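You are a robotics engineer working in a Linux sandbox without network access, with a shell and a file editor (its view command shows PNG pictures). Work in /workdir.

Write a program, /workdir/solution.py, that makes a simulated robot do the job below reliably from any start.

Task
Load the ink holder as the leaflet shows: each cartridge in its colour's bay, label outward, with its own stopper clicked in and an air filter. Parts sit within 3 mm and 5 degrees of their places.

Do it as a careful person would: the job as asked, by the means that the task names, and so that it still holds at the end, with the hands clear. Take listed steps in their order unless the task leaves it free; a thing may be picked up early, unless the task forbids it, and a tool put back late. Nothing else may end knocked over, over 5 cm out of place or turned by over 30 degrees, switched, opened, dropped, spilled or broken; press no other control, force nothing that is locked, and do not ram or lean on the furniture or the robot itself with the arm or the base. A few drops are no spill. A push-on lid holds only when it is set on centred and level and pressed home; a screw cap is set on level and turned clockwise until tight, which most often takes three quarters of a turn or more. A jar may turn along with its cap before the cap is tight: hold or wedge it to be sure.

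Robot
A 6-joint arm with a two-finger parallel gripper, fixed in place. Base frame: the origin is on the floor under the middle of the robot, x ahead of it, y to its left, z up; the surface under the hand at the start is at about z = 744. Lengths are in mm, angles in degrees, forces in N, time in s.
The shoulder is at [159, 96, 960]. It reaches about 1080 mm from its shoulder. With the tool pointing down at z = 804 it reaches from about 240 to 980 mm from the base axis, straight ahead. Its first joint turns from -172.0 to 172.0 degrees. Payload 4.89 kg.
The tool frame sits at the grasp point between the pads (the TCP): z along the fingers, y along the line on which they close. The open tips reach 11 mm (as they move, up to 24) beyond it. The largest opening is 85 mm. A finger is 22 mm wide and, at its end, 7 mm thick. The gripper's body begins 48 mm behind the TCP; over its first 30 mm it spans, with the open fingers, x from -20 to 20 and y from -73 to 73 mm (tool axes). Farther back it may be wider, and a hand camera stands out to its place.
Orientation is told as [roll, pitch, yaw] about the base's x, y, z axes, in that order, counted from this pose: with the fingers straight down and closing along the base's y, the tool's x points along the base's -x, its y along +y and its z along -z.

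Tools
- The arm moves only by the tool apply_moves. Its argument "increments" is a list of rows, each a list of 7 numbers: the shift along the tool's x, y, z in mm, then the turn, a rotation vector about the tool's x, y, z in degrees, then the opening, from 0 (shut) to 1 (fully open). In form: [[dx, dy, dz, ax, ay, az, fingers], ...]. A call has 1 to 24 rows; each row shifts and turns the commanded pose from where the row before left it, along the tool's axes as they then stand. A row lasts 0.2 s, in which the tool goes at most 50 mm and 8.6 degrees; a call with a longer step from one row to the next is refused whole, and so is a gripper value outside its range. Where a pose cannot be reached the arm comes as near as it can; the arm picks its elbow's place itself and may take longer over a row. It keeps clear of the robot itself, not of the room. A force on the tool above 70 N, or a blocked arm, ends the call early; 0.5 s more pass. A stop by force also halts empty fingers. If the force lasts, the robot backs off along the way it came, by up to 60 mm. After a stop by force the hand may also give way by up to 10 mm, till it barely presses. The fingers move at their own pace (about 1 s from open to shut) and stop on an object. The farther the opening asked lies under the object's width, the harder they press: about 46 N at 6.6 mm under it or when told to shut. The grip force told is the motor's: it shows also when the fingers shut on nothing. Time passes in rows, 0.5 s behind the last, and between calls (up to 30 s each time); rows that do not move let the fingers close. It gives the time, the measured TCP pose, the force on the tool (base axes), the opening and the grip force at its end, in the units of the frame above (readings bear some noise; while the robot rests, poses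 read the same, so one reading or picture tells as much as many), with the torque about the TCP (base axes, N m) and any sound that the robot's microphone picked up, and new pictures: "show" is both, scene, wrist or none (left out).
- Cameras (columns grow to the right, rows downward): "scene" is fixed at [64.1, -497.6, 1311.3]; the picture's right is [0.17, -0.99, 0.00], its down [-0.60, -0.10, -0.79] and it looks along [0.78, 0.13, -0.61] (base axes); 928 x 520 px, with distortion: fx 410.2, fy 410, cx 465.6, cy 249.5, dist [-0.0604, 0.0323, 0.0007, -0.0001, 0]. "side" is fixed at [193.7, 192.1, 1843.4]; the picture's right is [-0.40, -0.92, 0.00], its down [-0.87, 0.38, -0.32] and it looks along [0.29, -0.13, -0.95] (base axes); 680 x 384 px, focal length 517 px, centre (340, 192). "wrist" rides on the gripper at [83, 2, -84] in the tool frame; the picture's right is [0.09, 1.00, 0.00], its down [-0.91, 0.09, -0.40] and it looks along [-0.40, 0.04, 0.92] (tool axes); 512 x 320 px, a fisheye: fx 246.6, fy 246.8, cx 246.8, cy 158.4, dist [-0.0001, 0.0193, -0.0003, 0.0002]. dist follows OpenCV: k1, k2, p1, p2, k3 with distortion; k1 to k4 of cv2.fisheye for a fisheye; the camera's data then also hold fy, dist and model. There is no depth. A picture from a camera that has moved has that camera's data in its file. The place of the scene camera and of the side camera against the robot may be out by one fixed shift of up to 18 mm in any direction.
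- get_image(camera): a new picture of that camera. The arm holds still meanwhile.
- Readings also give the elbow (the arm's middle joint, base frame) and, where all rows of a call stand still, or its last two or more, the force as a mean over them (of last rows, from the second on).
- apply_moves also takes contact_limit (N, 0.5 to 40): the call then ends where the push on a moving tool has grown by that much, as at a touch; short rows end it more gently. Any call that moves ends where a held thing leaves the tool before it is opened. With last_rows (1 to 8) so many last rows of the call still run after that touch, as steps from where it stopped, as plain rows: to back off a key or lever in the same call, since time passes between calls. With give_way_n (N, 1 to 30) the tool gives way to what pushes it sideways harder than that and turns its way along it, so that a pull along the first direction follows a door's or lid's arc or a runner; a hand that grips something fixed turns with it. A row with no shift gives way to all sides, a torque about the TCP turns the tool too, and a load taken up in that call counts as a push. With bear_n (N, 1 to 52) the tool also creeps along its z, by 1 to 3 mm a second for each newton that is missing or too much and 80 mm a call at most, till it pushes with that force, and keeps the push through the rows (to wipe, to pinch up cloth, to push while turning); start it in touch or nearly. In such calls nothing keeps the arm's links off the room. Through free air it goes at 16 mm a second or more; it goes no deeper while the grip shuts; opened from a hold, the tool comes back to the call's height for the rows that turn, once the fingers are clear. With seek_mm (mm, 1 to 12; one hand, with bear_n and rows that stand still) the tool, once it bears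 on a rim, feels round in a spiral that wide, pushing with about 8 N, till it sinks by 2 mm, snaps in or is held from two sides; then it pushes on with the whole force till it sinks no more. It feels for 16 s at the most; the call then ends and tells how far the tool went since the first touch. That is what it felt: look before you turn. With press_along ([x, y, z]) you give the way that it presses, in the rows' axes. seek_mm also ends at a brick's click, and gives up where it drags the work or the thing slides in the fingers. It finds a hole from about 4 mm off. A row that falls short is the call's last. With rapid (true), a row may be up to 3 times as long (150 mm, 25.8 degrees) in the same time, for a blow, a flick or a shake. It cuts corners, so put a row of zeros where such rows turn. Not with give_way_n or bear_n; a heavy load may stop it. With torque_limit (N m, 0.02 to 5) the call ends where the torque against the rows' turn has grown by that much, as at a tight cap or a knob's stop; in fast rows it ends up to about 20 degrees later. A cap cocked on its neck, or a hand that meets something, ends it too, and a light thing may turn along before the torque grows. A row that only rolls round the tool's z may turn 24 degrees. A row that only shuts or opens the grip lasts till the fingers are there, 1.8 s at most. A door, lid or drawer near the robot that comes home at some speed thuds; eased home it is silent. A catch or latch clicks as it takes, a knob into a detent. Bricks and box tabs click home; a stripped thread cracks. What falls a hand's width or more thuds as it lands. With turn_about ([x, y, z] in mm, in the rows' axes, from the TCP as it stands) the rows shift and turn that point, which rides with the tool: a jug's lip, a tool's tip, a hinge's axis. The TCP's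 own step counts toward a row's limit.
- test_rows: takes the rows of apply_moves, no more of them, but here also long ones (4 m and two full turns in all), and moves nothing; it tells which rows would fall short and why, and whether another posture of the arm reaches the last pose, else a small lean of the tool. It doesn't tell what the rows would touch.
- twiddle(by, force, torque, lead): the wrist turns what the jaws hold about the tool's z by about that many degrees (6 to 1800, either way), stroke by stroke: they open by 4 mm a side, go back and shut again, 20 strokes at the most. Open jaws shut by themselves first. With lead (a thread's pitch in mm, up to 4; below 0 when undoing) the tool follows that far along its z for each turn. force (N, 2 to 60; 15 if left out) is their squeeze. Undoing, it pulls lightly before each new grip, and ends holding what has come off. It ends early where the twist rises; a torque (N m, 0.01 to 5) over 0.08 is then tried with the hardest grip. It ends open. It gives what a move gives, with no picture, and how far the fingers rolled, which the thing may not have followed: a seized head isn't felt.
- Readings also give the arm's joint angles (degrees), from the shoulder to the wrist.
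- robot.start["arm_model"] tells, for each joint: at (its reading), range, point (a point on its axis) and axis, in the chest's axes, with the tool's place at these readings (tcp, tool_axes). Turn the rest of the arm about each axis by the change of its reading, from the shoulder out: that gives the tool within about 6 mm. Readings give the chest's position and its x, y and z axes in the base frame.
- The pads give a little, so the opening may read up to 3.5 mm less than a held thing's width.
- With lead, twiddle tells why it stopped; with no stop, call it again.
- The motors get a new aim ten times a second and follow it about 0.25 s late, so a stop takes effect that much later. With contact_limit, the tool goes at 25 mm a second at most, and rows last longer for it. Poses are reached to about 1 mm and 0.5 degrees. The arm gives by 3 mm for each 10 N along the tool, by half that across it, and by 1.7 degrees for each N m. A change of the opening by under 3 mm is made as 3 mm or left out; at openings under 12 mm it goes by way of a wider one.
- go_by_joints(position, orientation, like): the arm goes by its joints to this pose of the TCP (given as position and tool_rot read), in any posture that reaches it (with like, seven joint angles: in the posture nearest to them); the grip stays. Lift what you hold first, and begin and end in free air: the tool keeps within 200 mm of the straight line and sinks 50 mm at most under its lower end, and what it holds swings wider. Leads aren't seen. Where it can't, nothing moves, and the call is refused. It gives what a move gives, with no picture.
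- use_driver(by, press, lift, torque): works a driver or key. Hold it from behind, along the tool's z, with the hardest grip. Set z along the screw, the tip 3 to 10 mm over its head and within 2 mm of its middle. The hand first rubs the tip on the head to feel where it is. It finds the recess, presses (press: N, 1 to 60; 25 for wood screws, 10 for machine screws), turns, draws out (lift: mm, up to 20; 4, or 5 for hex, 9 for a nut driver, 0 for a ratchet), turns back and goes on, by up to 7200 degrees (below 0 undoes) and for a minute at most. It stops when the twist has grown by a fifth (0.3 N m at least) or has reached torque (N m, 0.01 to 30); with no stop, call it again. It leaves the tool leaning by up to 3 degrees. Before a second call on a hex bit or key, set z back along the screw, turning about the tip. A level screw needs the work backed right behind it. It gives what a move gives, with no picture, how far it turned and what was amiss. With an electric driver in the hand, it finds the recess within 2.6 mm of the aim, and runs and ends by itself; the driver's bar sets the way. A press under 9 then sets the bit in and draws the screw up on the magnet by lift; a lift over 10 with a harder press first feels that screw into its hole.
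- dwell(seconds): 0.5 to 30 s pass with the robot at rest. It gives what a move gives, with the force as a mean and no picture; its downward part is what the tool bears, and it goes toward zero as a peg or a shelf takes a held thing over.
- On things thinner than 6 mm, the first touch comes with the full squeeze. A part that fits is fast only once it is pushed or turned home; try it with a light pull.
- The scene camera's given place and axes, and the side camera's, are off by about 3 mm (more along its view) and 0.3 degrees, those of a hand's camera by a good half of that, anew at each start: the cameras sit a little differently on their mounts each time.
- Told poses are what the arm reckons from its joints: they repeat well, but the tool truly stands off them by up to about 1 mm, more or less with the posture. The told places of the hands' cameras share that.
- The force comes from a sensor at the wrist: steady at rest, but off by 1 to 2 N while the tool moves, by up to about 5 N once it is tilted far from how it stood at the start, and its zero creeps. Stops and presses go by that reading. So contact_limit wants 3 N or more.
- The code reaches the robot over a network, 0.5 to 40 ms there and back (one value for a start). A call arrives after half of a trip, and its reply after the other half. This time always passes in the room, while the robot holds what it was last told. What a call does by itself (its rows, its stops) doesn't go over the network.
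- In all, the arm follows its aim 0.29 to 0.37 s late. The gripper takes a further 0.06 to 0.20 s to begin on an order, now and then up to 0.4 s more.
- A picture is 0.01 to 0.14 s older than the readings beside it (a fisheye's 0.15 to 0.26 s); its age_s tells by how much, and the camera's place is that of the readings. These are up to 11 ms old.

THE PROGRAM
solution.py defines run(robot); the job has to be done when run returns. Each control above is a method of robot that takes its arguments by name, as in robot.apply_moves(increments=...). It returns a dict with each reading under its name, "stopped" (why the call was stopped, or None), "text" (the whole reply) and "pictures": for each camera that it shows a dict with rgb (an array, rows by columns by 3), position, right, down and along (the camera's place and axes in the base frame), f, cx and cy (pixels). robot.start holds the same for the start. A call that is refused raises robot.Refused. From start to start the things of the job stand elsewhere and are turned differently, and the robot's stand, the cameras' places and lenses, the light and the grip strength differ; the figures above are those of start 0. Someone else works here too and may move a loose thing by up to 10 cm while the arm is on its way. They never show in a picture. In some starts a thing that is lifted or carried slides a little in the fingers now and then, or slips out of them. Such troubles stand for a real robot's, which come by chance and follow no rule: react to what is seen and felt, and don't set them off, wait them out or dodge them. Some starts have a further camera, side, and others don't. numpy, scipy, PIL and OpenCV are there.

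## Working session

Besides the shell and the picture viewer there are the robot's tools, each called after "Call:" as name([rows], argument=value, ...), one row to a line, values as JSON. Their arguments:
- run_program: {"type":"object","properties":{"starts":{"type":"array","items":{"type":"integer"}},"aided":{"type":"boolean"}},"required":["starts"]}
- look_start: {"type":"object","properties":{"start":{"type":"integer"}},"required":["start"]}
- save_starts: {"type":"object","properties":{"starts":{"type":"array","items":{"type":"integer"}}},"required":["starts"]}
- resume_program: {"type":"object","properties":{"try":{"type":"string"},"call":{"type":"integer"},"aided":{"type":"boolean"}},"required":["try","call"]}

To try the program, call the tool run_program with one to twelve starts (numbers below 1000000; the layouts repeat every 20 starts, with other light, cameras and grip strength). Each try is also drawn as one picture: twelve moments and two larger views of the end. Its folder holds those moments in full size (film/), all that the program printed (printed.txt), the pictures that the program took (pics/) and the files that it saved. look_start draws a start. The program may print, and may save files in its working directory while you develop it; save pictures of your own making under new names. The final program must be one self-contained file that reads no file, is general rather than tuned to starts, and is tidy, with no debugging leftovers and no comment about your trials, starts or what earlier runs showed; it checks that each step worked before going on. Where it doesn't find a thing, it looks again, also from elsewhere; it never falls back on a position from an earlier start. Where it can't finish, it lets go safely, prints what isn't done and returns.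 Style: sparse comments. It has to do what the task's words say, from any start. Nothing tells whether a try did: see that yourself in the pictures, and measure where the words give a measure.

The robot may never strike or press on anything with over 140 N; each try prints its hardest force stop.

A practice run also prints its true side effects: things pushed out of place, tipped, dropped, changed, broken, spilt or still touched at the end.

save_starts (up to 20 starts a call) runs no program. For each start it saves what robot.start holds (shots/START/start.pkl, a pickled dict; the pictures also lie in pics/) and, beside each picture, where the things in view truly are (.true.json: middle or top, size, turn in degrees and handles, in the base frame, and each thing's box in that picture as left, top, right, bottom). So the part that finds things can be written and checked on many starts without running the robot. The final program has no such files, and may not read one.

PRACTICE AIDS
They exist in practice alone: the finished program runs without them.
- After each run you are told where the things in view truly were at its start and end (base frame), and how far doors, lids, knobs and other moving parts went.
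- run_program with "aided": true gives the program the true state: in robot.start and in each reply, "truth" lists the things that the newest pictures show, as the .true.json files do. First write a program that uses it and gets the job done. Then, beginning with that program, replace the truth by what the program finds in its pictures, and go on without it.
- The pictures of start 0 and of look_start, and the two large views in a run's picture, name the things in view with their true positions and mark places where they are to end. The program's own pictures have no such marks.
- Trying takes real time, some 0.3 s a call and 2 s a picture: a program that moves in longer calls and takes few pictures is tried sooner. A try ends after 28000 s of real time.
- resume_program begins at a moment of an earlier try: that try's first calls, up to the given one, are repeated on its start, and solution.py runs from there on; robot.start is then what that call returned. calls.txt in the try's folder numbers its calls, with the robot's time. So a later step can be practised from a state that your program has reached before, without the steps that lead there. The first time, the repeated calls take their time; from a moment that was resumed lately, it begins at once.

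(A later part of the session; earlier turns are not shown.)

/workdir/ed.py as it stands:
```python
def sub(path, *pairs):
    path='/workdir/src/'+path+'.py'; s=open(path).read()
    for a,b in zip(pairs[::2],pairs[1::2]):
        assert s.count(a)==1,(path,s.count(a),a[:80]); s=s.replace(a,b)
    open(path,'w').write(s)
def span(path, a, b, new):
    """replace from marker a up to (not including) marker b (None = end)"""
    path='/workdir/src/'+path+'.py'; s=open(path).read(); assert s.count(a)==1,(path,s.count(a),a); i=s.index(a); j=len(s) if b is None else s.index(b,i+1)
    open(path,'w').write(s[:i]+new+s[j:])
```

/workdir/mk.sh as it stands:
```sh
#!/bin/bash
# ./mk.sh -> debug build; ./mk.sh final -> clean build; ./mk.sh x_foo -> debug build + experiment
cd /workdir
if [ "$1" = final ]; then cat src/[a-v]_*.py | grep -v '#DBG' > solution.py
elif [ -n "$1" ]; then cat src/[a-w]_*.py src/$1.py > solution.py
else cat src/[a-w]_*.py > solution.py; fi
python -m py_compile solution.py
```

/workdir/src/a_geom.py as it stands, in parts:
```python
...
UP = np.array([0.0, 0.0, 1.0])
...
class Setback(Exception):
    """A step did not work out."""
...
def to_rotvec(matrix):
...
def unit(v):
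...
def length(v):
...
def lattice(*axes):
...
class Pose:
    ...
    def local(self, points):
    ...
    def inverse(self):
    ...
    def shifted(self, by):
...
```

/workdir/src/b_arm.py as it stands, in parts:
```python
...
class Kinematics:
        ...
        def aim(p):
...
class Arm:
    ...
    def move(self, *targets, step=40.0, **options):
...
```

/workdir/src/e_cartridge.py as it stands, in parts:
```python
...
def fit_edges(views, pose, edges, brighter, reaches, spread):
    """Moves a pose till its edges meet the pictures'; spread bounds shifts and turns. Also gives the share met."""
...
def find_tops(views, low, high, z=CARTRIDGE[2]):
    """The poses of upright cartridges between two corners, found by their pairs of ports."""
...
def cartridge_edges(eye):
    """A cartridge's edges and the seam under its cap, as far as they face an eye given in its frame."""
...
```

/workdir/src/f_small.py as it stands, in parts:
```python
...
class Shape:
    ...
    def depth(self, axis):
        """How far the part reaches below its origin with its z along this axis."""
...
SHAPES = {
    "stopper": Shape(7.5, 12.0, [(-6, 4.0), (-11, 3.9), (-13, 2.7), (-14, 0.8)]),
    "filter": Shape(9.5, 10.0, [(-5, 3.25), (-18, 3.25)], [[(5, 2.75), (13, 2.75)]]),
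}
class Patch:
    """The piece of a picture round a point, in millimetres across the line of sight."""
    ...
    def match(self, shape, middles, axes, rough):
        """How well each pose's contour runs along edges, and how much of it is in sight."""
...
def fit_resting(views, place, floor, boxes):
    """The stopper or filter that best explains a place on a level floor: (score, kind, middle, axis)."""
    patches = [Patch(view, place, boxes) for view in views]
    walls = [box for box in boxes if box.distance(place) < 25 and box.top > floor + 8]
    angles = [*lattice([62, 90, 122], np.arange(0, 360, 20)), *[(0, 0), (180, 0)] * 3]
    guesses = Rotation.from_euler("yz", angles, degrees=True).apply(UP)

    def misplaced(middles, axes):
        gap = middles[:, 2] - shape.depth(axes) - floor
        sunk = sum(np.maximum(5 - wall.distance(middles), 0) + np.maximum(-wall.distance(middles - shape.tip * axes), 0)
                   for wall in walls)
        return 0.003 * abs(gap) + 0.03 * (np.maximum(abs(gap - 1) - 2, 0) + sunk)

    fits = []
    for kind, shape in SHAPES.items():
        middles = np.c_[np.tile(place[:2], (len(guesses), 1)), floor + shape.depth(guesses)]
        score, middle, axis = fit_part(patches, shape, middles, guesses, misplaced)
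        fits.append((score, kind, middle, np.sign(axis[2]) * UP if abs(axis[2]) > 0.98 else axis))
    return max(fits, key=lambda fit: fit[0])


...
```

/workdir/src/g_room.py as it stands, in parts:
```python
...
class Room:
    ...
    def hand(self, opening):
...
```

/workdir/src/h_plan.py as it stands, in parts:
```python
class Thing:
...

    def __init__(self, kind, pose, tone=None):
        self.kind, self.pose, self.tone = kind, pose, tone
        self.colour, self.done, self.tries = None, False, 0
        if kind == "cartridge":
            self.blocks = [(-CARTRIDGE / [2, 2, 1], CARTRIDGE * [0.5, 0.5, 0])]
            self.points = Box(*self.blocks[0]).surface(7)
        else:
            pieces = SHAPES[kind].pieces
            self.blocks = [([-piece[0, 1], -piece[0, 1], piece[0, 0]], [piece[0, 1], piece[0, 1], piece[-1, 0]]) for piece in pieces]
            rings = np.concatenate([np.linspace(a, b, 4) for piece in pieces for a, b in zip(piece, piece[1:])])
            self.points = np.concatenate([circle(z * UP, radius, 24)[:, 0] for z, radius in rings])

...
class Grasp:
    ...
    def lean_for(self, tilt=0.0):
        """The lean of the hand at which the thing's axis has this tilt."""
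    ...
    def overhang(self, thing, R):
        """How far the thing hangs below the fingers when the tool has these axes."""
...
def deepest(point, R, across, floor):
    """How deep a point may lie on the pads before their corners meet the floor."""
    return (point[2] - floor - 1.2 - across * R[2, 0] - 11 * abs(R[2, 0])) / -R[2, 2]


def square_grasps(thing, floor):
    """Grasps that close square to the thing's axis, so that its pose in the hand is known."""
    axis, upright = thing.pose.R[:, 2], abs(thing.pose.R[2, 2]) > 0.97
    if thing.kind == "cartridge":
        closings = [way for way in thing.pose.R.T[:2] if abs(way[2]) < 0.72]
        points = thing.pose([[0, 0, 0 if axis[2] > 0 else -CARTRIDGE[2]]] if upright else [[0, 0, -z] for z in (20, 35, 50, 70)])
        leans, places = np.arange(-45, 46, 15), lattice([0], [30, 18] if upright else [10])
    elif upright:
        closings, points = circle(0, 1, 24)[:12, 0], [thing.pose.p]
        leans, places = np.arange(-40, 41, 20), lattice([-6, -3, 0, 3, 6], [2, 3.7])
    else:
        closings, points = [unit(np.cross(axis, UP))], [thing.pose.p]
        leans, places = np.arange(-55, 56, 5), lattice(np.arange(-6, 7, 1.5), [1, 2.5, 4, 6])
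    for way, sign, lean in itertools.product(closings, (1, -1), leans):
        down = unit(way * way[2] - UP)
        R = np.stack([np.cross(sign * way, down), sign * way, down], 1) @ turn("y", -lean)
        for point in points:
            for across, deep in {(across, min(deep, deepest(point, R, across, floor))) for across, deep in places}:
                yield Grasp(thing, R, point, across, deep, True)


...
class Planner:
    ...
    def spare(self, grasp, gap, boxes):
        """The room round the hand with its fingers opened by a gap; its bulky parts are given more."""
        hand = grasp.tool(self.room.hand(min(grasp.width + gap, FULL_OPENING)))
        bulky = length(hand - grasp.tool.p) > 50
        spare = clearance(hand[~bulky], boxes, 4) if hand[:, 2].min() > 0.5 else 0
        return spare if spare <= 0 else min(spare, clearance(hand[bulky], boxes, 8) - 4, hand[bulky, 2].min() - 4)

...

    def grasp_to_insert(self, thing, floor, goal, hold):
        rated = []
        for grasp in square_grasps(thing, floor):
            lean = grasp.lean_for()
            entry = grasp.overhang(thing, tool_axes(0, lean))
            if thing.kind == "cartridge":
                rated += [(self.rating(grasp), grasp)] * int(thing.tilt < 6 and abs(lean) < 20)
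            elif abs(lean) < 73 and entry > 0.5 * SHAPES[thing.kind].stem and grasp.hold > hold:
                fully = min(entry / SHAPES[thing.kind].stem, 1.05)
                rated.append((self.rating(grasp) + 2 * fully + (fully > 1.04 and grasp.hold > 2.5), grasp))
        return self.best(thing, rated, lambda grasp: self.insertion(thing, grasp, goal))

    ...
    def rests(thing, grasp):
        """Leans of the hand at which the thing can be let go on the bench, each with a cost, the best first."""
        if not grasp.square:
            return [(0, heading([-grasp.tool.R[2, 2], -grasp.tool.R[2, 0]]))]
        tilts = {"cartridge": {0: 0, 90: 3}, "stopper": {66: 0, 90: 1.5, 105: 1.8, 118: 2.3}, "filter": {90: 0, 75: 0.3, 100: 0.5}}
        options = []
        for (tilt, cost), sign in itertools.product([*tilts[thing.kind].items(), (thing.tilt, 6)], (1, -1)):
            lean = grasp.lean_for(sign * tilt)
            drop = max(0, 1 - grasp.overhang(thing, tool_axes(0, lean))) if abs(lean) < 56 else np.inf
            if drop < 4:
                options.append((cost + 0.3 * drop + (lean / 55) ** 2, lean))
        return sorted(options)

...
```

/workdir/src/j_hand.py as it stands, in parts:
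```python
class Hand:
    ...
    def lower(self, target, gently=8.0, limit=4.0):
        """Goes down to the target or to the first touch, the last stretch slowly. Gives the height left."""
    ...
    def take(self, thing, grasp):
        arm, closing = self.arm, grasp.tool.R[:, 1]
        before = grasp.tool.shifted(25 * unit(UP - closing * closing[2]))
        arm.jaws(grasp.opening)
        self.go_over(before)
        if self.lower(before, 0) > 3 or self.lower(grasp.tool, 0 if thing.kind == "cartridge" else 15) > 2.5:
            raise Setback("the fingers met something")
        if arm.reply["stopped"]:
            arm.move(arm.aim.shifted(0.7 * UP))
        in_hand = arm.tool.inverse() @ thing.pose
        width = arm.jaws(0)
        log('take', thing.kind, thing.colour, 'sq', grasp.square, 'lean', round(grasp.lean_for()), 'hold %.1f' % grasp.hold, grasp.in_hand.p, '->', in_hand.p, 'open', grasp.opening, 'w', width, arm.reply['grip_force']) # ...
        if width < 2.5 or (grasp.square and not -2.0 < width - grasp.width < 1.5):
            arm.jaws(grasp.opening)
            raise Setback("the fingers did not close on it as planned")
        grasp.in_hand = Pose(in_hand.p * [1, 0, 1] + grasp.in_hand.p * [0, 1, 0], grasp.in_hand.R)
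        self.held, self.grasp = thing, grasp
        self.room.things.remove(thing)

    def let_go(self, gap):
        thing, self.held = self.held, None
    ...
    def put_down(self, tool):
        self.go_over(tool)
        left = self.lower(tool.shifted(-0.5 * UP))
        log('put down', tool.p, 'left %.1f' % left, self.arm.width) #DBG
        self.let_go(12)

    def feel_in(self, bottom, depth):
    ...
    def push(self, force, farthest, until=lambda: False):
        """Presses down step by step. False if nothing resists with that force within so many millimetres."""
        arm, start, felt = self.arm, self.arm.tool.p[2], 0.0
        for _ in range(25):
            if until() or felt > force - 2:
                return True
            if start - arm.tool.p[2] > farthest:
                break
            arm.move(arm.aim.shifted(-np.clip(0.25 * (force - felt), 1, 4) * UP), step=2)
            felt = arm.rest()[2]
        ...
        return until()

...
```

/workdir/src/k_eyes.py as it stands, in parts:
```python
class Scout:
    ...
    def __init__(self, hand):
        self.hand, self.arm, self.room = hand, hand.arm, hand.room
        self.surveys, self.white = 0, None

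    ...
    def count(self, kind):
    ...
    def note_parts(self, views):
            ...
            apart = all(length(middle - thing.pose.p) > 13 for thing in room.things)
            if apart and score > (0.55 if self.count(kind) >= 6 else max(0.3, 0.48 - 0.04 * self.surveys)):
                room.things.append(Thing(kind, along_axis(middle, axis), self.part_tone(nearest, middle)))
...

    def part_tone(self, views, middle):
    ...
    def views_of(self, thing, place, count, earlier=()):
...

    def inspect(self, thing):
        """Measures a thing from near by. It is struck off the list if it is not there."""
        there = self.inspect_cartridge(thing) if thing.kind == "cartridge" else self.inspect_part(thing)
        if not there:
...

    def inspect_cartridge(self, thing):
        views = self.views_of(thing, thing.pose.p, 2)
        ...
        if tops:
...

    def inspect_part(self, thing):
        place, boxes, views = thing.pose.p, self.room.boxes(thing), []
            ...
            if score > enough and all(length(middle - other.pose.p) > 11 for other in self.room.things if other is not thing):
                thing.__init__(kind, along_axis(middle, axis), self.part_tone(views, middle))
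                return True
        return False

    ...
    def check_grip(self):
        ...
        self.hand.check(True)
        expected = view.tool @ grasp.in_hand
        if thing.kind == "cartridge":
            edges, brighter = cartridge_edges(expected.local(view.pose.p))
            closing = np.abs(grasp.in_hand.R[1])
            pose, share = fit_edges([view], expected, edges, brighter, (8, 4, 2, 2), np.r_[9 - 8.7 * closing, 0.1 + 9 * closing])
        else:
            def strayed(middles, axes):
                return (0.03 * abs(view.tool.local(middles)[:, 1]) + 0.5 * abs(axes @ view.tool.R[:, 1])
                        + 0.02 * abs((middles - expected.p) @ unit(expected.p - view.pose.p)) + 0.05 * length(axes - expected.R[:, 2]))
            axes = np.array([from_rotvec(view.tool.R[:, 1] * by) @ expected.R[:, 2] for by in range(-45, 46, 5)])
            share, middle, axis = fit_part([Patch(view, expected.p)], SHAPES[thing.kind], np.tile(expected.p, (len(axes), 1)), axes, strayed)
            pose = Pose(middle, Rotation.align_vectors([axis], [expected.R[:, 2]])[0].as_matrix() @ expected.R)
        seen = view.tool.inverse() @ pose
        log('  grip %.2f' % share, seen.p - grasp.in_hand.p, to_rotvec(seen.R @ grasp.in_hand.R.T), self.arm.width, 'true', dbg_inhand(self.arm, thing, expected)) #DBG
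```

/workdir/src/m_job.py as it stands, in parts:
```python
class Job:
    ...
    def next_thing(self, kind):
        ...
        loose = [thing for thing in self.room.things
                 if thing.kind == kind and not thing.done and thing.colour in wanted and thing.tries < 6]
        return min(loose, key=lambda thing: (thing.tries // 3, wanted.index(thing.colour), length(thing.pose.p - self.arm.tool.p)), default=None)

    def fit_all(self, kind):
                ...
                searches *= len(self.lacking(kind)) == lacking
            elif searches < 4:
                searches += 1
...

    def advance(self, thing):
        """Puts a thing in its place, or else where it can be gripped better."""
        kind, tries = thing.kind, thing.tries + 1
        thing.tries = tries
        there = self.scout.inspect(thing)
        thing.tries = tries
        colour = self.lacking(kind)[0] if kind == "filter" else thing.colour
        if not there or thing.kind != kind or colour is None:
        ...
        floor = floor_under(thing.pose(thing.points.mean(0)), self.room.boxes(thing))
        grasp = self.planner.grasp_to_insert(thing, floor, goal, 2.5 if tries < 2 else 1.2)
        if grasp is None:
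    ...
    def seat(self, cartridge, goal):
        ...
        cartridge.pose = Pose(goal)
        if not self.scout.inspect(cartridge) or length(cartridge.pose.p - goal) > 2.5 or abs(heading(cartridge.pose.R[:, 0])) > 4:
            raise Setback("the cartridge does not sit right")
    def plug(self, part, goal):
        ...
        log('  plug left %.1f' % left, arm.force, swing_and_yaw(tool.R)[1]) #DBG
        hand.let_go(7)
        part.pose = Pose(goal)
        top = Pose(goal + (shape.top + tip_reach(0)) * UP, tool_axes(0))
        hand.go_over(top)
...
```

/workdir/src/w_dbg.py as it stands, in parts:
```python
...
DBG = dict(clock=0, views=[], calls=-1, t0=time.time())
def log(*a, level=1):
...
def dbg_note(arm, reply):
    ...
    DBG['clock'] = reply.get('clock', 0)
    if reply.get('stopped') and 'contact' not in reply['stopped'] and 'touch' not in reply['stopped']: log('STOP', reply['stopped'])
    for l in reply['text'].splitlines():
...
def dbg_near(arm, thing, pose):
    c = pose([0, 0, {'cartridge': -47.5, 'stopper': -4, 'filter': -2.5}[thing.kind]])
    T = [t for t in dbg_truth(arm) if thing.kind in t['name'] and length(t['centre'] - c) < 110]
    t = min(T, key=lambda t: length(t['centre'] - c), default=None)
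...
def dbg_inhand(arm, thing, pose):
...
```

```bash
cd /workdir && python - <<'E'
from ed import *
sub('h_plan','{66: 0, 90: 1.5, 105: 1.8, 118: 2.3}','{90: 0, 105: 0.3, 118: 0.8}',
'def grasp_to_insert(self, thing, floor, goal, hold):','def grasp_to_insert(self, thing, floor, goal):',
'entry > 0.5 * SHAPES[thing.kind].stem and grasp.hold > hold','entry > 0.55 * SHAPES[thing.kind].stem and grasp.hold > 2',
'floor - 1.2 - across','floor - 0.2 - across',
'if hand[:, 2].min() > 0.5 else 0','if hand[:, 2].min() > -1 else 0',
'lattice(np.arange(-6, 7, 1.5), [1, 2.5, 4, 6])','lattice(np.arange(-6, 7), [1, 2.5, 4, 8])',
'np.arange(-55, 56, 5), lattice','[0, *np.outer([1, -1], [6, 12, 18, 21, 25, 30, 36, 42, 48, 55]).ravel()], lattice',
'self.colour, self.done, self.tries = None, False, 0','self.colour, self.done, self.tries = None, False, tries',
'def __init__(self, kind, pose, tone=None):','def __init__(self, kind, pose, tone=None, tries=0):')
sub('f_small','''        fits.append((score, kind, middle, np.sign(axis[2]) * UP if abs(axis[2]) > 0.98 else axis))''',
'''        axis = unit(axis * ([0, 0, 1] if abs(axis[2]) > 0.98 else [1, 1, 0] if abs(axis[2]) < 0.14 else 1))
        if middle[2] < floor + shape.depth(axis) + 1:
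            middle[2] = floor + shape.depth(axis)
        fits.append((score, kind, middle, axis))''')
sub('m_job','goal, 2.5 if tries < 2 else 1.2)','goal)',
'''        kind, tries = thing.kind, thing.tries + 1
        thing.tries = tries
        there = self.scout.inspect(thing)
        thing.tries = tries
''','''        kind = thing.kind
        thing.tries += 1
        there = self.scout.inspect(thing)
''','thing.tries < 6]','thing.tries < 4]',
'''        if not self.scout.inspect(cartridge) or''','''        if not self.scout.inspect(cartridge, 1) or''',
'''        hand.let_go(7)
        part.pose = Pose(goal)
''','''        hand.let_go(7)
        part.pose = Pose(goal)
''','elif searches < 4:','elif searches < 3:')
sub('j_hand','''        if self.lower(before, 0) > 3 or self.lower(grasp.tool, 0 if thing.kind == "cartridge" else 15) > 2.5:
            raise Setback("the fingers met something")
        if arm.reply["stopped"]:
            arm.move(arm.aim.shifted(0.7 * UP))
        in_hand = arm.tool.inverse() @ thing.pose
''','''        if abs(closing[2]) > 0.05:
            self.lower(before, 0)
        beyond = 2.5 * (grasp.overhang(thing, grasp.tool.R) < 0.5)
        left = self.lower(grasp.tool.shifted(-beyond * UP), 0 if thing.kind == "cartridge" else 10) - beyond
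        if left > 3.5:
            raise Setback("the fingers met something")
        in_hand = arm.tool.shifted(-UP * (left if beyond and left < 1.2 else 0)).inverse() @ thing.pose
''',"'open', grasp.opening,","'left %.1f' % left, 'open', grasp.opening,",
'np.clip(0.25 * (force - felt), 1, 4) * UP), step=2)','np.clip(0.3 * (force - felt), 1, 6) * UP), step=2)')
sub('k_eyes','''    def inspect(self, thing):''','''    def inspect(self, thing, count=2):''',
'self.inspect_cartridge(thing) if','self.inspect_cartridge(thing, count) if',
'''            self.room.things.remove(thing)
''','''            self.room.things.remove(thing)
            self.empty_places.append(thing.pose.p)
''','self.surveys, self.white = 0, None','self.surveys, self.white, self.empty_places = 0, None, []',
'''            if apart and score > (0.55 if self.count(kind) >= 6 else max(0.3, 0.48 - 0.04 * self.surveys)):''',
'''            doubtful = self.count(kind) >= 6 or any(length(middle - place) < 10 for place in self.empty_places)
            if apart and score > (0.53 if doubtful else max(0.34, 0.48 - 0.04 * self.surveys)):''',
'self.part_tone(views, middle))\n                return True','self.part_tone(views, middle), thing.tries)\n                return True')
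span('k_eyes','    def inspect_cartridge','    def inspect_part','''    def inspect_cartridge(self, thing, count):
        place, views = thing.pose.p, []
        for more in (count, 1):
            views = self.views_of(thing, place, more, views)
            for top in find_tops(views, place - 50, place + 50, place[2]):
                if length(top.p - place) < 12:
                    thing.pose = top
                    return True
        return False

''')
span('k_eyes','''        expected = view.tool @ grasp.in_hand''',None,'''        expected = view.tool @ grasp.in_hand
        if thing.kind == "cartridge":
            closing, edges = np.abs(grasp.in_hand.R[1]), cartridge_edges(expected.local(view.pose.p))
            pose, share = max((fit_edges([view], expected.shifted(-slid * UP), *edges, (8, 4, 2, 2), np.r_[9 - 8.7 * closing, 0.1 + 9 * closing])
                               for slid in (0, 6, 12, 18)), key=lambda fit: fit[1])
        else:
            along = unit(np.cross(view.tool.R[:, 1], expected.p - view.pose.p))
            shifts = np.arange(-8, 8, 0.2)
            met, _ = Patch(view, expected.p).match(SHAPES[thing.kind], expected.p + np.outer(shifts, along),
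                                                   np.tile(expected.R[:, 2], (len(shifts), 1)), False)
            share, shift = met.max(), shifts[(met - 0.01 * abs(shifts)).argmax()]
            pose = expected.shifted(view.tool.R[:, 2] * shift / (along @ view.tool.R[:, 2]) * (abs(shift) > 1))
        seen = view.tool.inverse() @ pose
        log('  grip %.2f' % share, seen.p - grasp.in_hand.p, to_rotvec(seen.R @ grasp.in_hand.R.T), self.arm.width, 'true', dbg_inhand(self.arm, thing, expected)) #DBG
        if thing.kind == "cartridge" and share < 0.45 or abs(grasp.lean_for()) > 30 and length(seen.p - grasp.in_hand.p) > 3.5:
            raise Setback("it has slid in the fingers")
        grasp.in_hand = seen
''')
sub('j_hand','''        self.let_go(12)
''','''        thing = self.held
        self.let_go(12)
        thing.pose = thing.pose.shifted(-UP * thing.pose(thing.points)[:, 2].min())
''')
sub('w_dbg',"'contact' not in reply['stopped'] and 'touch' not in reply['stopped']: log('STOP', reply['stopped'])","'changed by as much' not in reply['stopped']: log('STOP', reply['stopped'].split(';')[0], arm.base(reply['position']), reply['tool_rot'])",
"length(t['centre'] - c) < 110]","length(t['centre'] - c) < 110 and (thing.kind != 'stopper' or thing.colour not in ('orange', 'grey') or length(t['centre'] - c) < 10)]")
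E
./mk.sh; cat > lg.sh <<'E'
#!/bin/bash
# condensed log: ./lg.sh RUN [pattern]
for d in /workdir/runs/$1_start*; do echo "== $(basename $d)"; grep -E "${2:-Setback|Gave|STOP|TEXT|False|END|Not done|Traceback|Error|fish|seek}" $d/printed.txt | cut -c1-${3:-170}; done
E
chmod +x lg.sh
```

```text
(no output)
```

Call:
run_program(starts=[200,201,202,203,206,207,208,210,211,212,213,215], aided=true)

```text
start 200: the program ran to its end; ended at 978 s after 440 calls; force stops 0; side effects: ink filter5 is still touched; picture: runs/021_start200/film.png
truly, at the start (base frame, mm): black ink cartridge middle [398.0, -54.0, 792.0], turned -179.0 degrees; air filter middle [590.0, -17.0, 772.0], turned -105.0 degrees; cyan ink cartridge middle [553.0, 124.0, 792.0], turned 72.0 degrees; air filter middle [367.0, -329.0, 760.0], turned -72.0 degrees; magenta ink cartridge middle [605.0, 357.0, 792.0], turned 160.0 degrees; air filter middle [345.0, -273.0, 760.0], turned -126.0 degrees; yellow ink cartridge middle [704.0, 160.0, 792.0], turned -150.0 degrees; air filter middle [643.0, -577.0, 760.0], turned 111.0 degrees; orange ink cartridge middle [502.0, 260.0, 792.0], turned -115.0 degrees; air filter middle [432.0, -208.0, 760.0], turned -125.0 degrees; grey ink cartridge middle [568.0, 283.0, 792.0], turned -11.0 degrees; air filter middle [727.0, -159.0, 754.0], turned 83.0 degrees; black stopper middle [456.0, -105.0, 752.0], turned 102.0 degrees; cyan stopper middle [418.0, -383.0, 752.0], turned -139.0 degrees; magenta stopper middle [686.0, -232.0, 752.0], turned 10.0 degrees; yellow stopper middle [487.0, -23.0, 752.0], turned -61.0 degrees
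truly, at the end (base frame, mm): black ink cartridge middle [576.0, 25.0, 804.0], turned -94.0 degrees; air filter middle [586.0, -22.0, 854.0], turned -134.0 degrees; cyan ink cartridge middle [572.0, -21.0, 804.0], turned -94.0 degrees; air filter middle [367.0, -329.0, 760.0], turned -72.0 degrees; magenta ink cartridge middle [569.0, -68.0, 804.0], turned -93.0 degrees; air filter middle [345.0, -273.0, 760.0], turned -126.0 degrees; yellow ink cartridge middle [566.0, -115.0, 804.0], turned -94.0 degrees; air filter middle [643.0, -577.0, 760.0], turned 111.0 degrees; orange ink cartridge middle [563.0, -162.0, 804.0], turned -93.0 degrees; air filter middle [590.0, 24.0, 854.0], turned -125.0 degrees; grey ink cartridge middle [560.0, -209.0, 804.0], turned -94.0 degrees; air filter middle [473.0, -122.0, 804.0], turned -174.0 degrees; black stopper middle [456.0, -105.0, 752.0], turned 102.0 degrees; cyan stopper middle [418.0, -383.0, 752.0], turned -139.0 degrees; magenta stopper middle [686.0, -232.0, 752.0], turned 10.0 degrees; yellow stopper middle [487.0, -23.0, 752.0], turned -61.0 degrees
0 head 180  air [-1. -0.  0.] 0
 693 take filter None sq True lean 0 hold 2.8 [ 0.   0.  20.7] -> [ 0.6 -0.1 20.7] left 0.1 open 33.0 w 18.8 85.6
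 702   grip 0.42 [0. 0. 0.] [ 0. -0.  0.] 18.8 true [ 0.1 -0.4  0.7] 0
 706   feel 3 left 8.1 of 13.0 [-0.  -0.2  8.1] [-0.1 -0.3  1.6] 18.8
 709   plug left -0.1 [-1.3 -0.6  8.7] 0.0
   .722    push 0.7 [-3.1 -0.1 15.5] []
   .724    push 0.9 [-6.7  0.3 30.1] []
   .727    push 0.9 [-8.2  0.5 37.3] []
   .729    push 1.0 [-8.9  0.6 39.7] []
 729   press touch -0.0 end -1.0 [-8.9  0.6 39.7] []
 730 DONE filter black
   .744   fit filter 0.69 [ 0.1  0.8 -0.5]
 744 inspect True filter None [-154.3  102.4   11.8] tilt 60 head -179  air [-0.5 -0.7 -1. ] 61
 755 take filter None sq True lean -72 hold 4.3 [-3.   0.  16.4] -> [-3.1  0.2 16.4] left 0.0 open 33.0 w 18.8 85.9
 764   grip 0.43 [0.  0.  1.6] [ 0. -0.  0.] 18.8 true [0.1 0.8 1.5] 2
 769   feel 3 left 2.6 of 8.5 [-0.4 -0.   2.6] [ 2.5 -1.7  0.4] 18.8
 770   plug left -0.7 [ 2.7 -1.7  8.6] 145.0
   .789    push 0.3 [-2.4  0.1 15.3] []
   .792    push 0.4 [-3.5  0.9 29.5] []
   .794    push 0.6 [-4.3  2.  36.4] []
   .796    push 0.6 [-4.4  0.3 38.8] []
 796   press touch -0.4 end -1.0 [-4.4  0.3 38.8] []
 798 DONE filter cyan
   .823   fit filter 0.61 [-0.1  0.7 -1. ]
   .828   fit filter 0.64 [-0.2  0.7 -1. ]
 828 inspect True filter None [171.6 -56.8   9.5] tilt 90 head 2  air [-0.3 -0.8  0. ] 91
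 856 take filter None sq True lean -126 hold 2.4 [-2.   0.  21.9] -> [-1.1  0.3 22.6] left 0.1 open 33.0 w 18.8 85.5
 871 put down [-126.6 -125.    28.4] left 0.7 18.8
   .891   fit filter 0.58 [-0.1 -0.2  0. ]
   .898   fit filter 0.60 [-0.2 -0.2  0. ]
 898 inspect True filter None [-114.3 -124.7    9.5] tilt 90 head -0  air [-0.8  0.2  0. ] 91
 911 take filter None sq True lean 90 hold 4.5 [ 0.   0.  16.4] -> [ 0.7 -0.5 17. ] left 0.7 open 33.0 w 18.4 85.7
 929 put down [-116.3 -124.2   26.5] left 0.5 18.4
   .952   fit filter 0.59 [ 1.3 -1.  -0. ]
   .959   fit filter 0.61 [ 1.  -0.9 -0. ]
 959 inspect True filter None [-113.2 -125.2    9.5] tilt 90 head 150  air [-0.5 -0.7  0. ] 91
 972 take filter None sq True lean -72 hold 4.4 [-2.   0.  18.8] -> [-1.6 -0.  18.7] left -1.3 open 33.0 w 18.8 85.6
Gave up: row 1 steps farther than a row can; nothing moved.
Gave up: row 1 steps farther than a row can; nothing moved.
 978 END calls 438 pics 99 real 985 cpu 61
Not done: filter for magenta, yellow, orange, grey; stopper for black, cyan, magenta, yellow, orange, grey.

start 201: the program ran to its end; ended at 619 s after 273 calls; force stops 0; side effects: none; picture: runs/021_start201/film.png
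truly, at the start (base frame, mm): black ink cartridge middle [604.0, 127.0, 788.0], turned -15.0 degrees; air filter middle [620.0, -154.0, 756.0], turned 85.0 degrees; cyan ink cartridge middle [845.0, 437.0, 788.0], turned -178.0 degrees; air filter middle [894.0, 27.0, 756.0], turned -71.0 degrees; magenta ink cartridge middle [746.0, 459.0, 788.0], turned 65.0 degrees; air filter middle [885.0, 237.0, 756.0], turned 40.0 degrees; yellow ink cartridge middle [556.0, 354.0, 788.0], turned 68.0 degrees; air filter middle [542.0, 97.0, 756.0], turned 26.0 degrees; orange ink cartridge middle [592.0, 223.0, 788.0], turned -12.0 degrees; air filter middle [896.0, -166.0, 756.0], turned -4.0 degrees; grey ink cartridge middle [731.0, 572.0, 788.0], turned 34.0 degrees; air filter middle [811.0, 178.0, 756.0], turned -85.0 degrees; black stopper middle [767.0, -186.0, 748.0], turned -129.0 degrees; cyan stopper middle [744.0, 61.0, 760.0], turned 12.0 degrees; magenta stopper middle [661.0, -245.0, 748.0], turned -135.0 degrees; yellow stopper middle [807.0, -14.0, 748.0], turned 67.0 degrees
truly, at the end (base frame, mm): black ink cartridge middle [726.0, 299.0, 800.0], turned -84.0 degrees; air filter middle [620.0, -154.0, 756.0], turned 85.0 degrees; cyan ink cartridge middle [732.0, 252.0, 800.0], turned -84.0 degrees; air filter middle [894.0, 27.0, 756.0], turned -71.0 degrees; magenta ink cartridge middle [837.0, 344.0, 755.0], turned 155.0 degrees; air filter middle [885.0, 237.0, 756.0], turned 40.0 degrees; yellow ink cartridge middle [556.0, 354.0, 788.0], turned 68.0 degrees; air filter middle [542.0, 97.0, 756.0], turned 26.0 degrees; orange ink cartridge middle [592.0, 223.0, 788.0], turned -12.0 degrees; air filter middle [896.0, -166.0, 756.0], turned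 -4.0 degrees; grey ink cartridge middle [731.0, 572.0, 788.0], turned 34.0 degrees; air filter middle [811.0, 178.0, 756.0], turned -85.0 degrees; black stopper middle [767.0, -186.0, 748.0], turned -129.0 degrees; cyan stopper middle [678.0, 23.0, 748.0], turned -68.0 degrees; magenta stopper middle [661.0, -245.0, 748.0], turned -135.0 degrees; yellow stopper middle [807.0, -14.0, 748.0], turned 67.0 degrees
252   seat left -0.3 [-0.8  0.2  3.4]
 262 inspect True cartridge cyan [  6.1  70.2 107. ] tilt 0 head -0  cyan [ 0.3  0.2 -0.4] 0
 262 DONE cartridge cyan
 270 inspect True cartridge magenta [ 41.4 274.9  95. ] tilt 0 head 149  magenta [ 0.3  0.  -0.4] 0
 287 take cartridge magenta sq True lean 0 hold 3.7 [ 0.  -0.  -6.1] -> [ 0.6  0.2 -5.4] left 0.7 open 42.0 w 27.9 78.9
 290 STOP stopped in row 11: the held thing left the tool [103.5 213.2 133.5] [0.1, -0.3, 116.4]
Setback: it slipped out of the fingers.
 370 fits f66 f64 s64 f63 f63 s63 f62 s59 s58 f57 s56 s56 s54 s54 s43 s37 s36 s36 s36 s34
 370 search [('c', 'orange', -136, 56, 95, 0), ('c', 'grey', 38, 388, 95, 0), ('c', 'yellow', -158, 191, 95, 0), ('f', None, -199, -64, 18, 0), ('f', None, -147, -322, 18, 0), ('s', 'orange', 25, -169, 11, 69), ('f', None, 144, -170, 18, 0), ('f', None, 157, 39, 18, 0), ('f', None, 77, -11, 18, 0), ('s', 'cyan', -68, -150, 8, 90), ('s', 'magenta', -118, -419, 8, 90), ('f', None, 127, -363, 18, 0), ('s', 'black', -7, -371, 8, 90), ('s', 'yellow', 57, -203, 8, 90), ('s', 'grey', -144, -281, 8, 90)]
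 475 fits f69 f66 f65 s65 f65 s62 f60 f60 s60 s60 s54 s51 s47 s38 s38 s37 s37 s36 s36 s35
 475 search [('c', 'orange', -136, 56, 95, 0), ('c', 'grey', 38, 388, 95, 0), ('c', 'yellow', -158, 191, 95, 0), ('f', None, 144, -170, 18, 0), ('f', None, -147, -322, 20, 0), ('f', None, 77, -11, 18, 0), ('s', 'orange', 25, -168, 8, 90), ('f', None, 157, 39, 18, 0), ('s', 'magenta', -118, -419, 8, 90), ('f', None, 127, -363, 18, 0), ('f', None, -198, -64, 18, 0), ('s', 'cyan', -68, -150, 8, 90), ('s', 'black', -7, -371, 8, 90), ('s', 'yellow', 57, -203, 8, 98), ('s', 'grey', -144, -281, 8, 90)]
 583 fits f67 f67 f66 f64 f64 s63 s60 s60 s59 f58 f58 f57 f57 f57 s55 s54 s50 s48 s41 s37
 583 search [('c', 'orange', -136, 56, 95, 0), ('c', 'yellow', -158, 191, 95, 0), ('c', 'grey', 38, 388, 95, 0), ('f', None, -198, -64, 19, 0), ('f', None, -147, -322, 18, 0), ('f', None, 144, -170, 19, 0), ('s', 'orange', 25, -168, 8, 81), ('s', 'cyan', -68, -150, 8, 99), ('s', 'magenta', -118, -419, 8, 90), ('f', None, 157, 39, 18, 0), ('f', None, 78, -11, 19, 0), ('f', None, 128, -363, 18, 19), ('s', 'black', -6, -371, 8, 90), ('s', 'yellow', 57, -203, 9, 102), ('s', 'grey', -144, -281, 8, 90)]
 619 END calls 273 pics 107 real 706 cpu 122
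Not done: cartridge for magenta, yellow, orange, grey; filter for black, cyan, magenta, yellow, orange, grey; stopper for black, cyan, magenta, yellow, orange, grey.

start 202: the program ran to its end; ended at 1985 s after 929 calls; force stops 0; side effects: ink orange stopper is still touched; picture: runs/021_start202/film.png
truly, at the start (base frame, mm): black ink cartridge middle [539.0, 270.0, 786.0], turned 20.0 degrees; air filter middle [699.0, -191.0, 754.0], turned -147.0 degrees; cyan ink cartridge middle [649.0, 359.0, 786.0], turned 69.0 degrees; air filter middle [723.0, -238.0, 748.0], turned -31.0 degrees; magenta ink cartridge middle [530.0, 195.0, 786.0], turned -175.0 degrees; air filter middle [741.0, -375.0, 754.0], turned 167.0 degrees; yellow ink cartridge middle [491.0, 405.0, 786.0], turned -174.0 degrees; air filter middle [551.0, -161.0, 754.0], turned -63.0 degrees; orange ink cartridge middle [732.0, 230.0, 786.0], turned 1.0 degrees; air filter middle [768.0, -202.0, 754.0], turned 101.0 degrees; grey ink cartridge middle [619.0, 234.0, 786.0], turned -164.0 degrees; air filter middle [703.0, -116.0, 754.0], turned 154.0 degrees; black stopper middle [477.0, -59.0, 746.0], turned -172.0 degrees; cyan stopper middle [440.0, 13.0, 746.0], turned 16.0 degrees; magenta stopper middle [504.0, -170.0, 746.0], turned 70.0 degrees; yellow stopper middle [724.0, -298.0, 746.0], turned -149.0 degrees
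truly, at the end (base frame, mm): black ink cartridge middle [628.0, 92.0, 798.0], turned -92.0 degrees; air filter middle [639.0, -3.0, 848.0], turned -147.0 degrees; cyan ink cartridge middle [626.0, 45.0, 798.0], turned -92.0 degrees; air filter middle [506.0, 79.0, 748.0], turned -90.0 degrees; magenta ink cartridge middle [625.0, -2.0, 798.0], turned -92.0 degrees; air filter middle [637.0, -97.0, 848.0], turned 167.0 degrees; yellow ink cartridge middle [623.0, -49.0, 798.0], turned -92.0 degrees; air filter middle [643.0, 91.0, 848.0], turned -63.0 degrees; orange ink cartridge middle [622.0, -97.0, 798.0], turned -92.0 degrees; air filter middle [637.0, -50.0, 848.0], turned 101.0 degrees; grey ink cartridge middle [620.0, -144.0, 798.0], turned -92.0 degrees; air filter middle [640.0, 44.0, 848.0], turned -25.0 degrees; black stopper middle [614.0, 92.0, 848.0], turned 142.0 degrees; cyan stopper middle [612.0, 45.0, 848.0], turned 179.0 degrees; magenta stopper middle [610.0, -2.0, 848.0], turned 126.0 degrees; yellow stopper middle [773.0, -355.0, 746.0], turned 160.0 degrees
0.6] 1
1764   feel 3 left -0.5 of 4.8 [ 0.4  0.1 -0.5] [-2.8  0.5  0.6] 14.8
1766   plug left -0.6 [-2.6  0.4  1.1] 0.0
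   .1780    push 1.5 [-2.3  0.4 12.1] ['heard: snap']
1780   press touch 0.8 end -0.7 [-2.3  0.4 12.1] ['heard: snap']
1781 DONE stopper cyan
   .1794   fit stopper 0.80 [-0.3  0.1  0. ]
1794 inspect True stopper magenta [-106.7 -145.1    7.5] tilt 90 head 73 [-3. 13. -9.] magenta [-0.1  0.2 -0.7] 91
1806 take stopper magenta sq True lean 96 hold 4.5 [ 0.   0.  18.3] -> [ 0.3 -0.5 18.2] left -1.2 open 29.0 w 14.8 56.4
1826 put down [-146.9 -100.    26.5] left -0.0 14.8
   .1843   fit stopper 0.79 [ 0.1 -2.   0. ]
1843 inspect True stopper magenta [-148.2 -102.2    7.5] tilt 90 head 179 [-3. 12. -8.] magenta [-0.6  0.2 -0.7] 91
1854 take stopper magenta sq True lean -72 hold 3.1 [-3.   0.  21.3] -> [-3.  -0.3 21.3] left -1.3 open 29.0 w 14.8 56.4
1863   grip 0.59 [ 0.  0. -0.] [-0. -0. -0.] 14.8 true [ 0.2  0.1 -0.1] 1
1867   feel 3 left 5.0 of 5.4 [-0.4  0.1  5. ] [-3.1 -0.2 -0.5] 14.8
1872 STOP stopped in row 2: it sank and bears again, or is held from two sides [-23.2  34.7 124. ] [1.0, 73.5, 143.9]
1872   seek [ 1.6  0.3 -1.1] [-2.8 -0.5  5.9]
1873   feel 6 left 0.7 of 5.4 [1.4 0.4 0.7] [-2.8 -0.2 -1.5] 14.8
1875   plug left -0.5 [-2.8 -0.2 -1.1] 145.0
   .1892    push 1.2 [ 0.1 -0.1 12. ] ['heard: snap']
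1892   press touch 0.6 end -0.6 [ 0.1 -0.1 12. ] ['heard: snap']
1894 DONE stopper magenta
   .1909   fit stopper 0.70 [ 0.   0.1 -1.2]
1909 inspect True stopper yellow [ 113.5 -269.5    7.5] tilt 90 head -148 [-3.  1. 18.] yellow [-0.3 -1.1 -0.7] 91
1925 take stopper yellow sq True lean -72 hold 3.1 [-3.   0.  21.3] -> [-3.   0.2 21.4] left -1.1 open 29.0 w 0.0 45.9
Setback: the fingers did not close on it as planned.
   .1939   fit stopper 0.15 [ 6.3 -3.3  0. ]
   .1953   fit filter 0.12 [ 1.5 14.8  2. ]
   .1957   fit stopper 0.12 [10.1 -5.5  1.4]
1957 inspect False stopper yellow [ 113.5 -269.5    7.5] tilt 90 head -148 [-3.  1. 18.] yellow [ 50.7 -56.2  -0.7] 91
   .1967   fit stopper 0.75 [0.2 0.  0. ]
1967 inspect True stopper orange [-145.2 -303.9    7.5] tilt 90 head 148 [-3.  7.  9.]
1978 take stopper orange sq True lean -72 hold 3.1 [-3.   0.  21.3] -> [-3.3  0.2 21.4] left -1.1 open 29.0 w 14.8 56.4
Gave up: row 1 steps farther than a row can; nothing moved.
Gave up: row 1 steps farther than a row can; nothing moved.
1985 END calls 927 pics 187 real 1819 cpu 189
Not done: filter for grey; stopper for yellow, orange, grey.

start 203: the program ran to its end; ended at 1761 s after 825 calls; force stops 0; side effects: none; picture: runs/021_start203/film.png
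truly, at the start (base frame, mm): black ink cartridge middle [515.0, 232.0, 782.0], turned -108.0 degrees; air filter middle [510.0, -9.0, 750.0], turned 179.0 degrees; cyan ink cartridge middle [709.0, 344.0, 782.0], turned 153.0 degrees; air filter middle [767.0, -2.0, 744.0], turned -19.0 degrees; magenta ink cartridge middle [700.0, 202.0, 782.0], turned -73.0 degrees; air filter middle [700.0, -68.0, 750.0], turned -24.0 degrees; yellow ink cartridge middle [422.0, 148.0, 782.0], turned -84.0 degrees; air filter middle [509.0, -114.0, 750.0], turned 96.0 degrees; orange ink cartridge middle [801.0, -18.0, 782.0], turned 24.0 degrees; air filter middle [768.0, -232.0, 750.0], turned 114.0 degrees; grey ink cartridge middle [615.0, 431.0, 782.0], turned 23.0 degrees; air filter middle [764.0, -295.0, 750.0], turned 42.0 degrees; black stopper middle [529.0, -418.0, 742.0], turned -87.0 degrees; cyan stopper middle [470.0, -141.0, 742.0], turned 93.0 degrees; magenta stopper middle [764.0, -347.0, 742.0], turned 92.0 degrees; yellow stopper middle [696.0, -397.0, 742.0], turned 127.0 degrees
truly, at the end (base frame, mm): black ink cartridge middle [617.0, 90.0, 794.0], turned -87.0 degrees; air filter middle [634.0, 44.0, 844.0], turned 179.0 degrees; cyan ink cartridge middle [619.0, 43.0, 794.0], turned -87.0 degrees; air filter middle [636.0, -3.0, 844.0], turned -23.0 degrees; magenta ink cartridge middle [621.0, -4.0, 794.0], turned -88.0 degrees; air filter middle [632.0, 91.0, 844.0], turned 140.0 degrees; yellow ink cartridge middle [623.0, -51.0, 794.0], turned -88.0 degrees; air filter middle [642.0, -144.0, 844.0], turned -169.0 degrees; orange ink cartridge middle [626.0, -98.0, 794.0], turned -87.0 degrees; air filter middle [637.0, -50.0, 844.0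], turned 114.0 degrees; grey ink cartridge middle [627.0, -145.0, 794.0], turned -88.0 degrees; air filter middle [640.0, -97.0, 844.0], turned 44.0 degrees; black stopper middle [603.0, 90.0, 843.0], turned -177.0 degrees; cyan stopper middle [604.0, 43.0, 843.0], turned -177.0 degrees; magenta stopper middle [607.0, -4.0, 843.0], turned -176.0 degrees; yellow stopper middle [609.0, -51.0, 843.0], turned -177.0 degrees
 21.3] -> [-3.   0.2 21.3] left -1.0 open 29.0 w 14.8 28.6
1485   grip 0.48 [ 0.  0. -0.] [ 0. -0. -0.] 14.8 true [-0.6 -0.6 -0.4] 2
1490   feel 3 left -0.2 of 5.4 [-0.   0.1 -0.2] [-2.  -1.3  3.3] 14.8
1491   plug left -1.0 [-2.3 -1.   3.4] 180.0
   .1510    push 1.2 [-2.6  0.5 13.9] ['heard: snap']
1510   press touch 0.7 end -0.5 [-2.6  0.5 13.9] ['heard: snap']
1511 DONE stopper yellow
   .1525   fit stopper 0.68 [-0.1 -0.3  0. ]
1525 inspect True stopper orange [  80.8 -100.7    7.5] tilt 90 head -110 [-6.  7. 14.]
1545 take stopper orange sq False lean 115 hold 0.8 [-6.2  0.  24.3] -> [-6.9  0.  24.6] left -0.6 open 22.5 w 14.4 28.2
1559 put down [-121.6  -68.    27.7] left -0.3 14.4
   .1575   fit stopper 0.66 [ 2.1 -2.6 -0. ]
1575 inspect True stopper orange [-104.2  -77.8    7.5] tilt 90 head -16 [-4.  7. 11.]
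1589 take stopper orange sq True lean 90 hold 4.5 [ 0.   0.  17.2] -> [-0.5 -0.4 17.2] left -1.5 open 29.0 w 14.8 28.9
1596 put down [-107.   -75.    25.5] left -0.7 14.8
   .1611   fit stopper 0.66 [-0.2  2.4 -0. ]
1611 inspect True stopper orange [-106.2  -72.8    7.5] tilt 90 head -1 [-4.  7. 13.]
1624 take stopper orange sq True lean 90 hold 4.5 [ 0.   0.  17.2] -> [ 0.4  0.2 17.2] left -1.5 open 29.0 w 14.8 28.8
1635 put down [-122.7  -79.4   25.5] left 0.0 14.8
   .1654   fit stopper 0.76 [-0.4 -0.8  0. ]
1654 inspect True stopper grey [-165.2 -177.7    7.5] tilt 90 head 79 [-3. -0. -1.]
1666 take stopper grey sq True lean 72 hold 3.1 [ 3.   0.  21.3] -> [ 2.8  0.5 21.3] left -1.3 open 29.0 w 14.8 29.4
1674   grip 0.52 [-0.  0.  0.] [-0.  0. -0.] 14.8 true None
1679   feel 3 left -0.8 of 5.2 [ 0.   0.2 -0.8] [-2.3 -1.2  3.8] 14.8
1680   plug left -0.9 [-2.  -1.   3.9] 0.0
   .1694    push 1.0 [-2.1  0.9 13.4] ['heard: snap']
1694   press touch 0.5 end -0.5 [-2.1  0.9 13.4] ['heard: snap']
1696 DONE stopper grey
   .1709   fit stopper 0.64 [-0.1 -1.1  0. ]
1709 inspect True stopper orange [-122.2  -80.4    7.5] tilt 90 head -152 [-4.  7. 14.]
1721 take stopper orange sq True lean -72 hold 3.1 [-3.  -0.  21.3] -> [-2.4  0.1 21.1] left -1.3 open 29.0 w 14.8 29.0
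1731   grip 0.47 [ 0.  0. -0.] [0. 0. 0.] 14.8 true None
1736   feel 3 left -0.4 of 4.8 [ 0.4  0.  -0.4] [-1.8 -1.1  3.1] 14.8
1737   plug left -0.7 [-1.5 -1.3  3.6] 180.0
   .1756    push 0.9 [-2.1  0.9 12.9] ['heard: snap']
1756   press touch 0.5 end -0.4 [-2.1  0.9 12.9] ['heard: snap']
1757 DONE stopper orange
1761 END calls 825 pics 156 real 1636 cpu 122
The holder is loaded.

start 206: the program ran to its end; ended at 2019 s after 925 calls; force stops 0; side effects: none; picture: runs/021_start206/film.png
truly, at the start (base frame, mm): black ink cartridge middle [433.0, 446.0, 787.0], turned 77.0 degrees; air filter middle [770.0, -93.0, 755.0], turned 5.0 degrees; cyan ink cartridge middle [679.0, 403.0, 787.0], turned 124.0 degrees; air filter middle [733.0, 79.0, 749.0], turned -69.0 degrees; magenta ink cartridge middle [735.0, 352.0, 787.0], turned -152.0 degrees; air filter middle [705.0, -28.0, 755.0], turned -21.0 degrees; yellow ink cartridge middle [748.0, 242.0, 787.0], turned -11.0 degrees; air filter middle [490.0, -10.0, 755.0], turned -94.0 degrees; orange ink cartridge middle [503.0, 237.0, 787.0], turned -131.0 degrees; air filter middle [798.0, -196.0, 755.0], turned -32.0 degrees; grey ink cartridge middle [584.0, 589.0, 787.0], turned -24.0 degrees; air filter middle [495.0, 80.0, 755.0], turned 52.0 degrees; black stopper middle [511.0, 153.0, 747.0], turned -74.0 degrees; cyan stopper middle [715.0, -232.0, 747.0], turned -41.0 degrees; magenta stopper middle [725.0, -270.0, 747.0], turned -87.0 degrees; yellow stopper middle [559.0, 120.0, 747.0], turned -87.0 degrees
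truly, at the end (base frame, mm): black ink cartridge middle [606.0, 239.0, 799.0], turned -84.0 degrees; air filter middle [637.0, 101.0, 849.0], turned 4.0 degrees; cyan ink cartridge middle [612.0, 193.0, 799.0], turned -83.0 degrees; air filter middle [620.0, 241.0, 849.0], turned -93.0 degrees; magenta ink cartridge middle [617.0, 145.0, 799.0], turned -83.0 degrees; air filter middle [506.0, 33.0, 750.0], turned -86.0 degrees; yellow ink cartridge middle [622.0, 99.0, 799.0], turned -84.0 degrees; air filter middle [631.0, 146.0, 849.0], turned -94.0 degrees; orange ink cartridge middle [627.0, 52.0, 799.0], turned -84.0 degrees; air filter middle [642.0, 54.0, 849.0], turned -41.0 degrees; grey ink cartridge middle [633.0, 5.0, 799.0], turned -83.0 degrees; air filter middle [627.0, 194.0, 850.0], turned 52.0 degrees; black stopper middle [591.0, 238.0, 849.0], turned 141.0 degrees; cyan stopper middle [598.0, 191.0, 849.0], turned -172.0 degrees; magenta stopper middle [603.0, 143.0, 849.0], turned 159.0 degrees; yellow stopper middle [608.0, 97.0, 849.0], turned 167.0 degrees
.3  0.8 14.5] []
   .1775    push 0.5 [-4.5  1.2 25.9] []
   .1778    push 1.5 [-5.   0.5 36.8] ['heard: snap']
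1778   press touch 0.8 end -0.7 [-5.   0.5 36.8] ['heard: snap']
1779 DONE stopper magenta
   .1801   fit stopper 0.78 [ 0.  -1.4 -0.6]
1801 inspect True stopper yellow [-54.8   1.7   9.3] tilt 90 head -95 [-3.  2. 12.] yellow [ 0.4 -0.7 -2.3] 91
1817 take stopper yellow sq False lean -78 hold 4.0 [-7.5 -3.8 18.9] -> [-8.2 -3.7 19.1] left -1.2 open 34.5 w 20.4 55.4
1826 put down [-120.7   37.3   27.1] left 0.0 20.4
   .1842   fit stopper 0.75 [ 0.4  1.7 -0. ]
1842 inspect True stopper yellow [-123.4   27.1    7.5] tilt 90 head 180 [-2.  2. 13.] yellow [-0.5  0.4  0.6] 91
1855 take stopper yellow sq True lean -72 hold 3.1 [-3.   0.  21.3] -> [-3.1 -0.  21.4] left -0.9 open 29.0 w 15.2 55.4
1863   grip 0.54 [0. 0. 0.] [-0.  0.  0.] 14.8 true [ 0.  -0.  -0.9] 2
1868   feel 3 left 0.2 of 5.5 [-0.3  0.   0.2] [-1.   0.8 -0.6] 14.8
1869   plug left 0.1 [-1.2  0.9 -0.5] 145.0
   .1887    push 0.4 [-1.8  0.3 14. ] []
   .1890    push 1.6 [-4.2  1.  23.9] ['heard: snap']
1890   press touch 1.0 end -0.6 [-4.2  1.  23.9] ['heard: snap']
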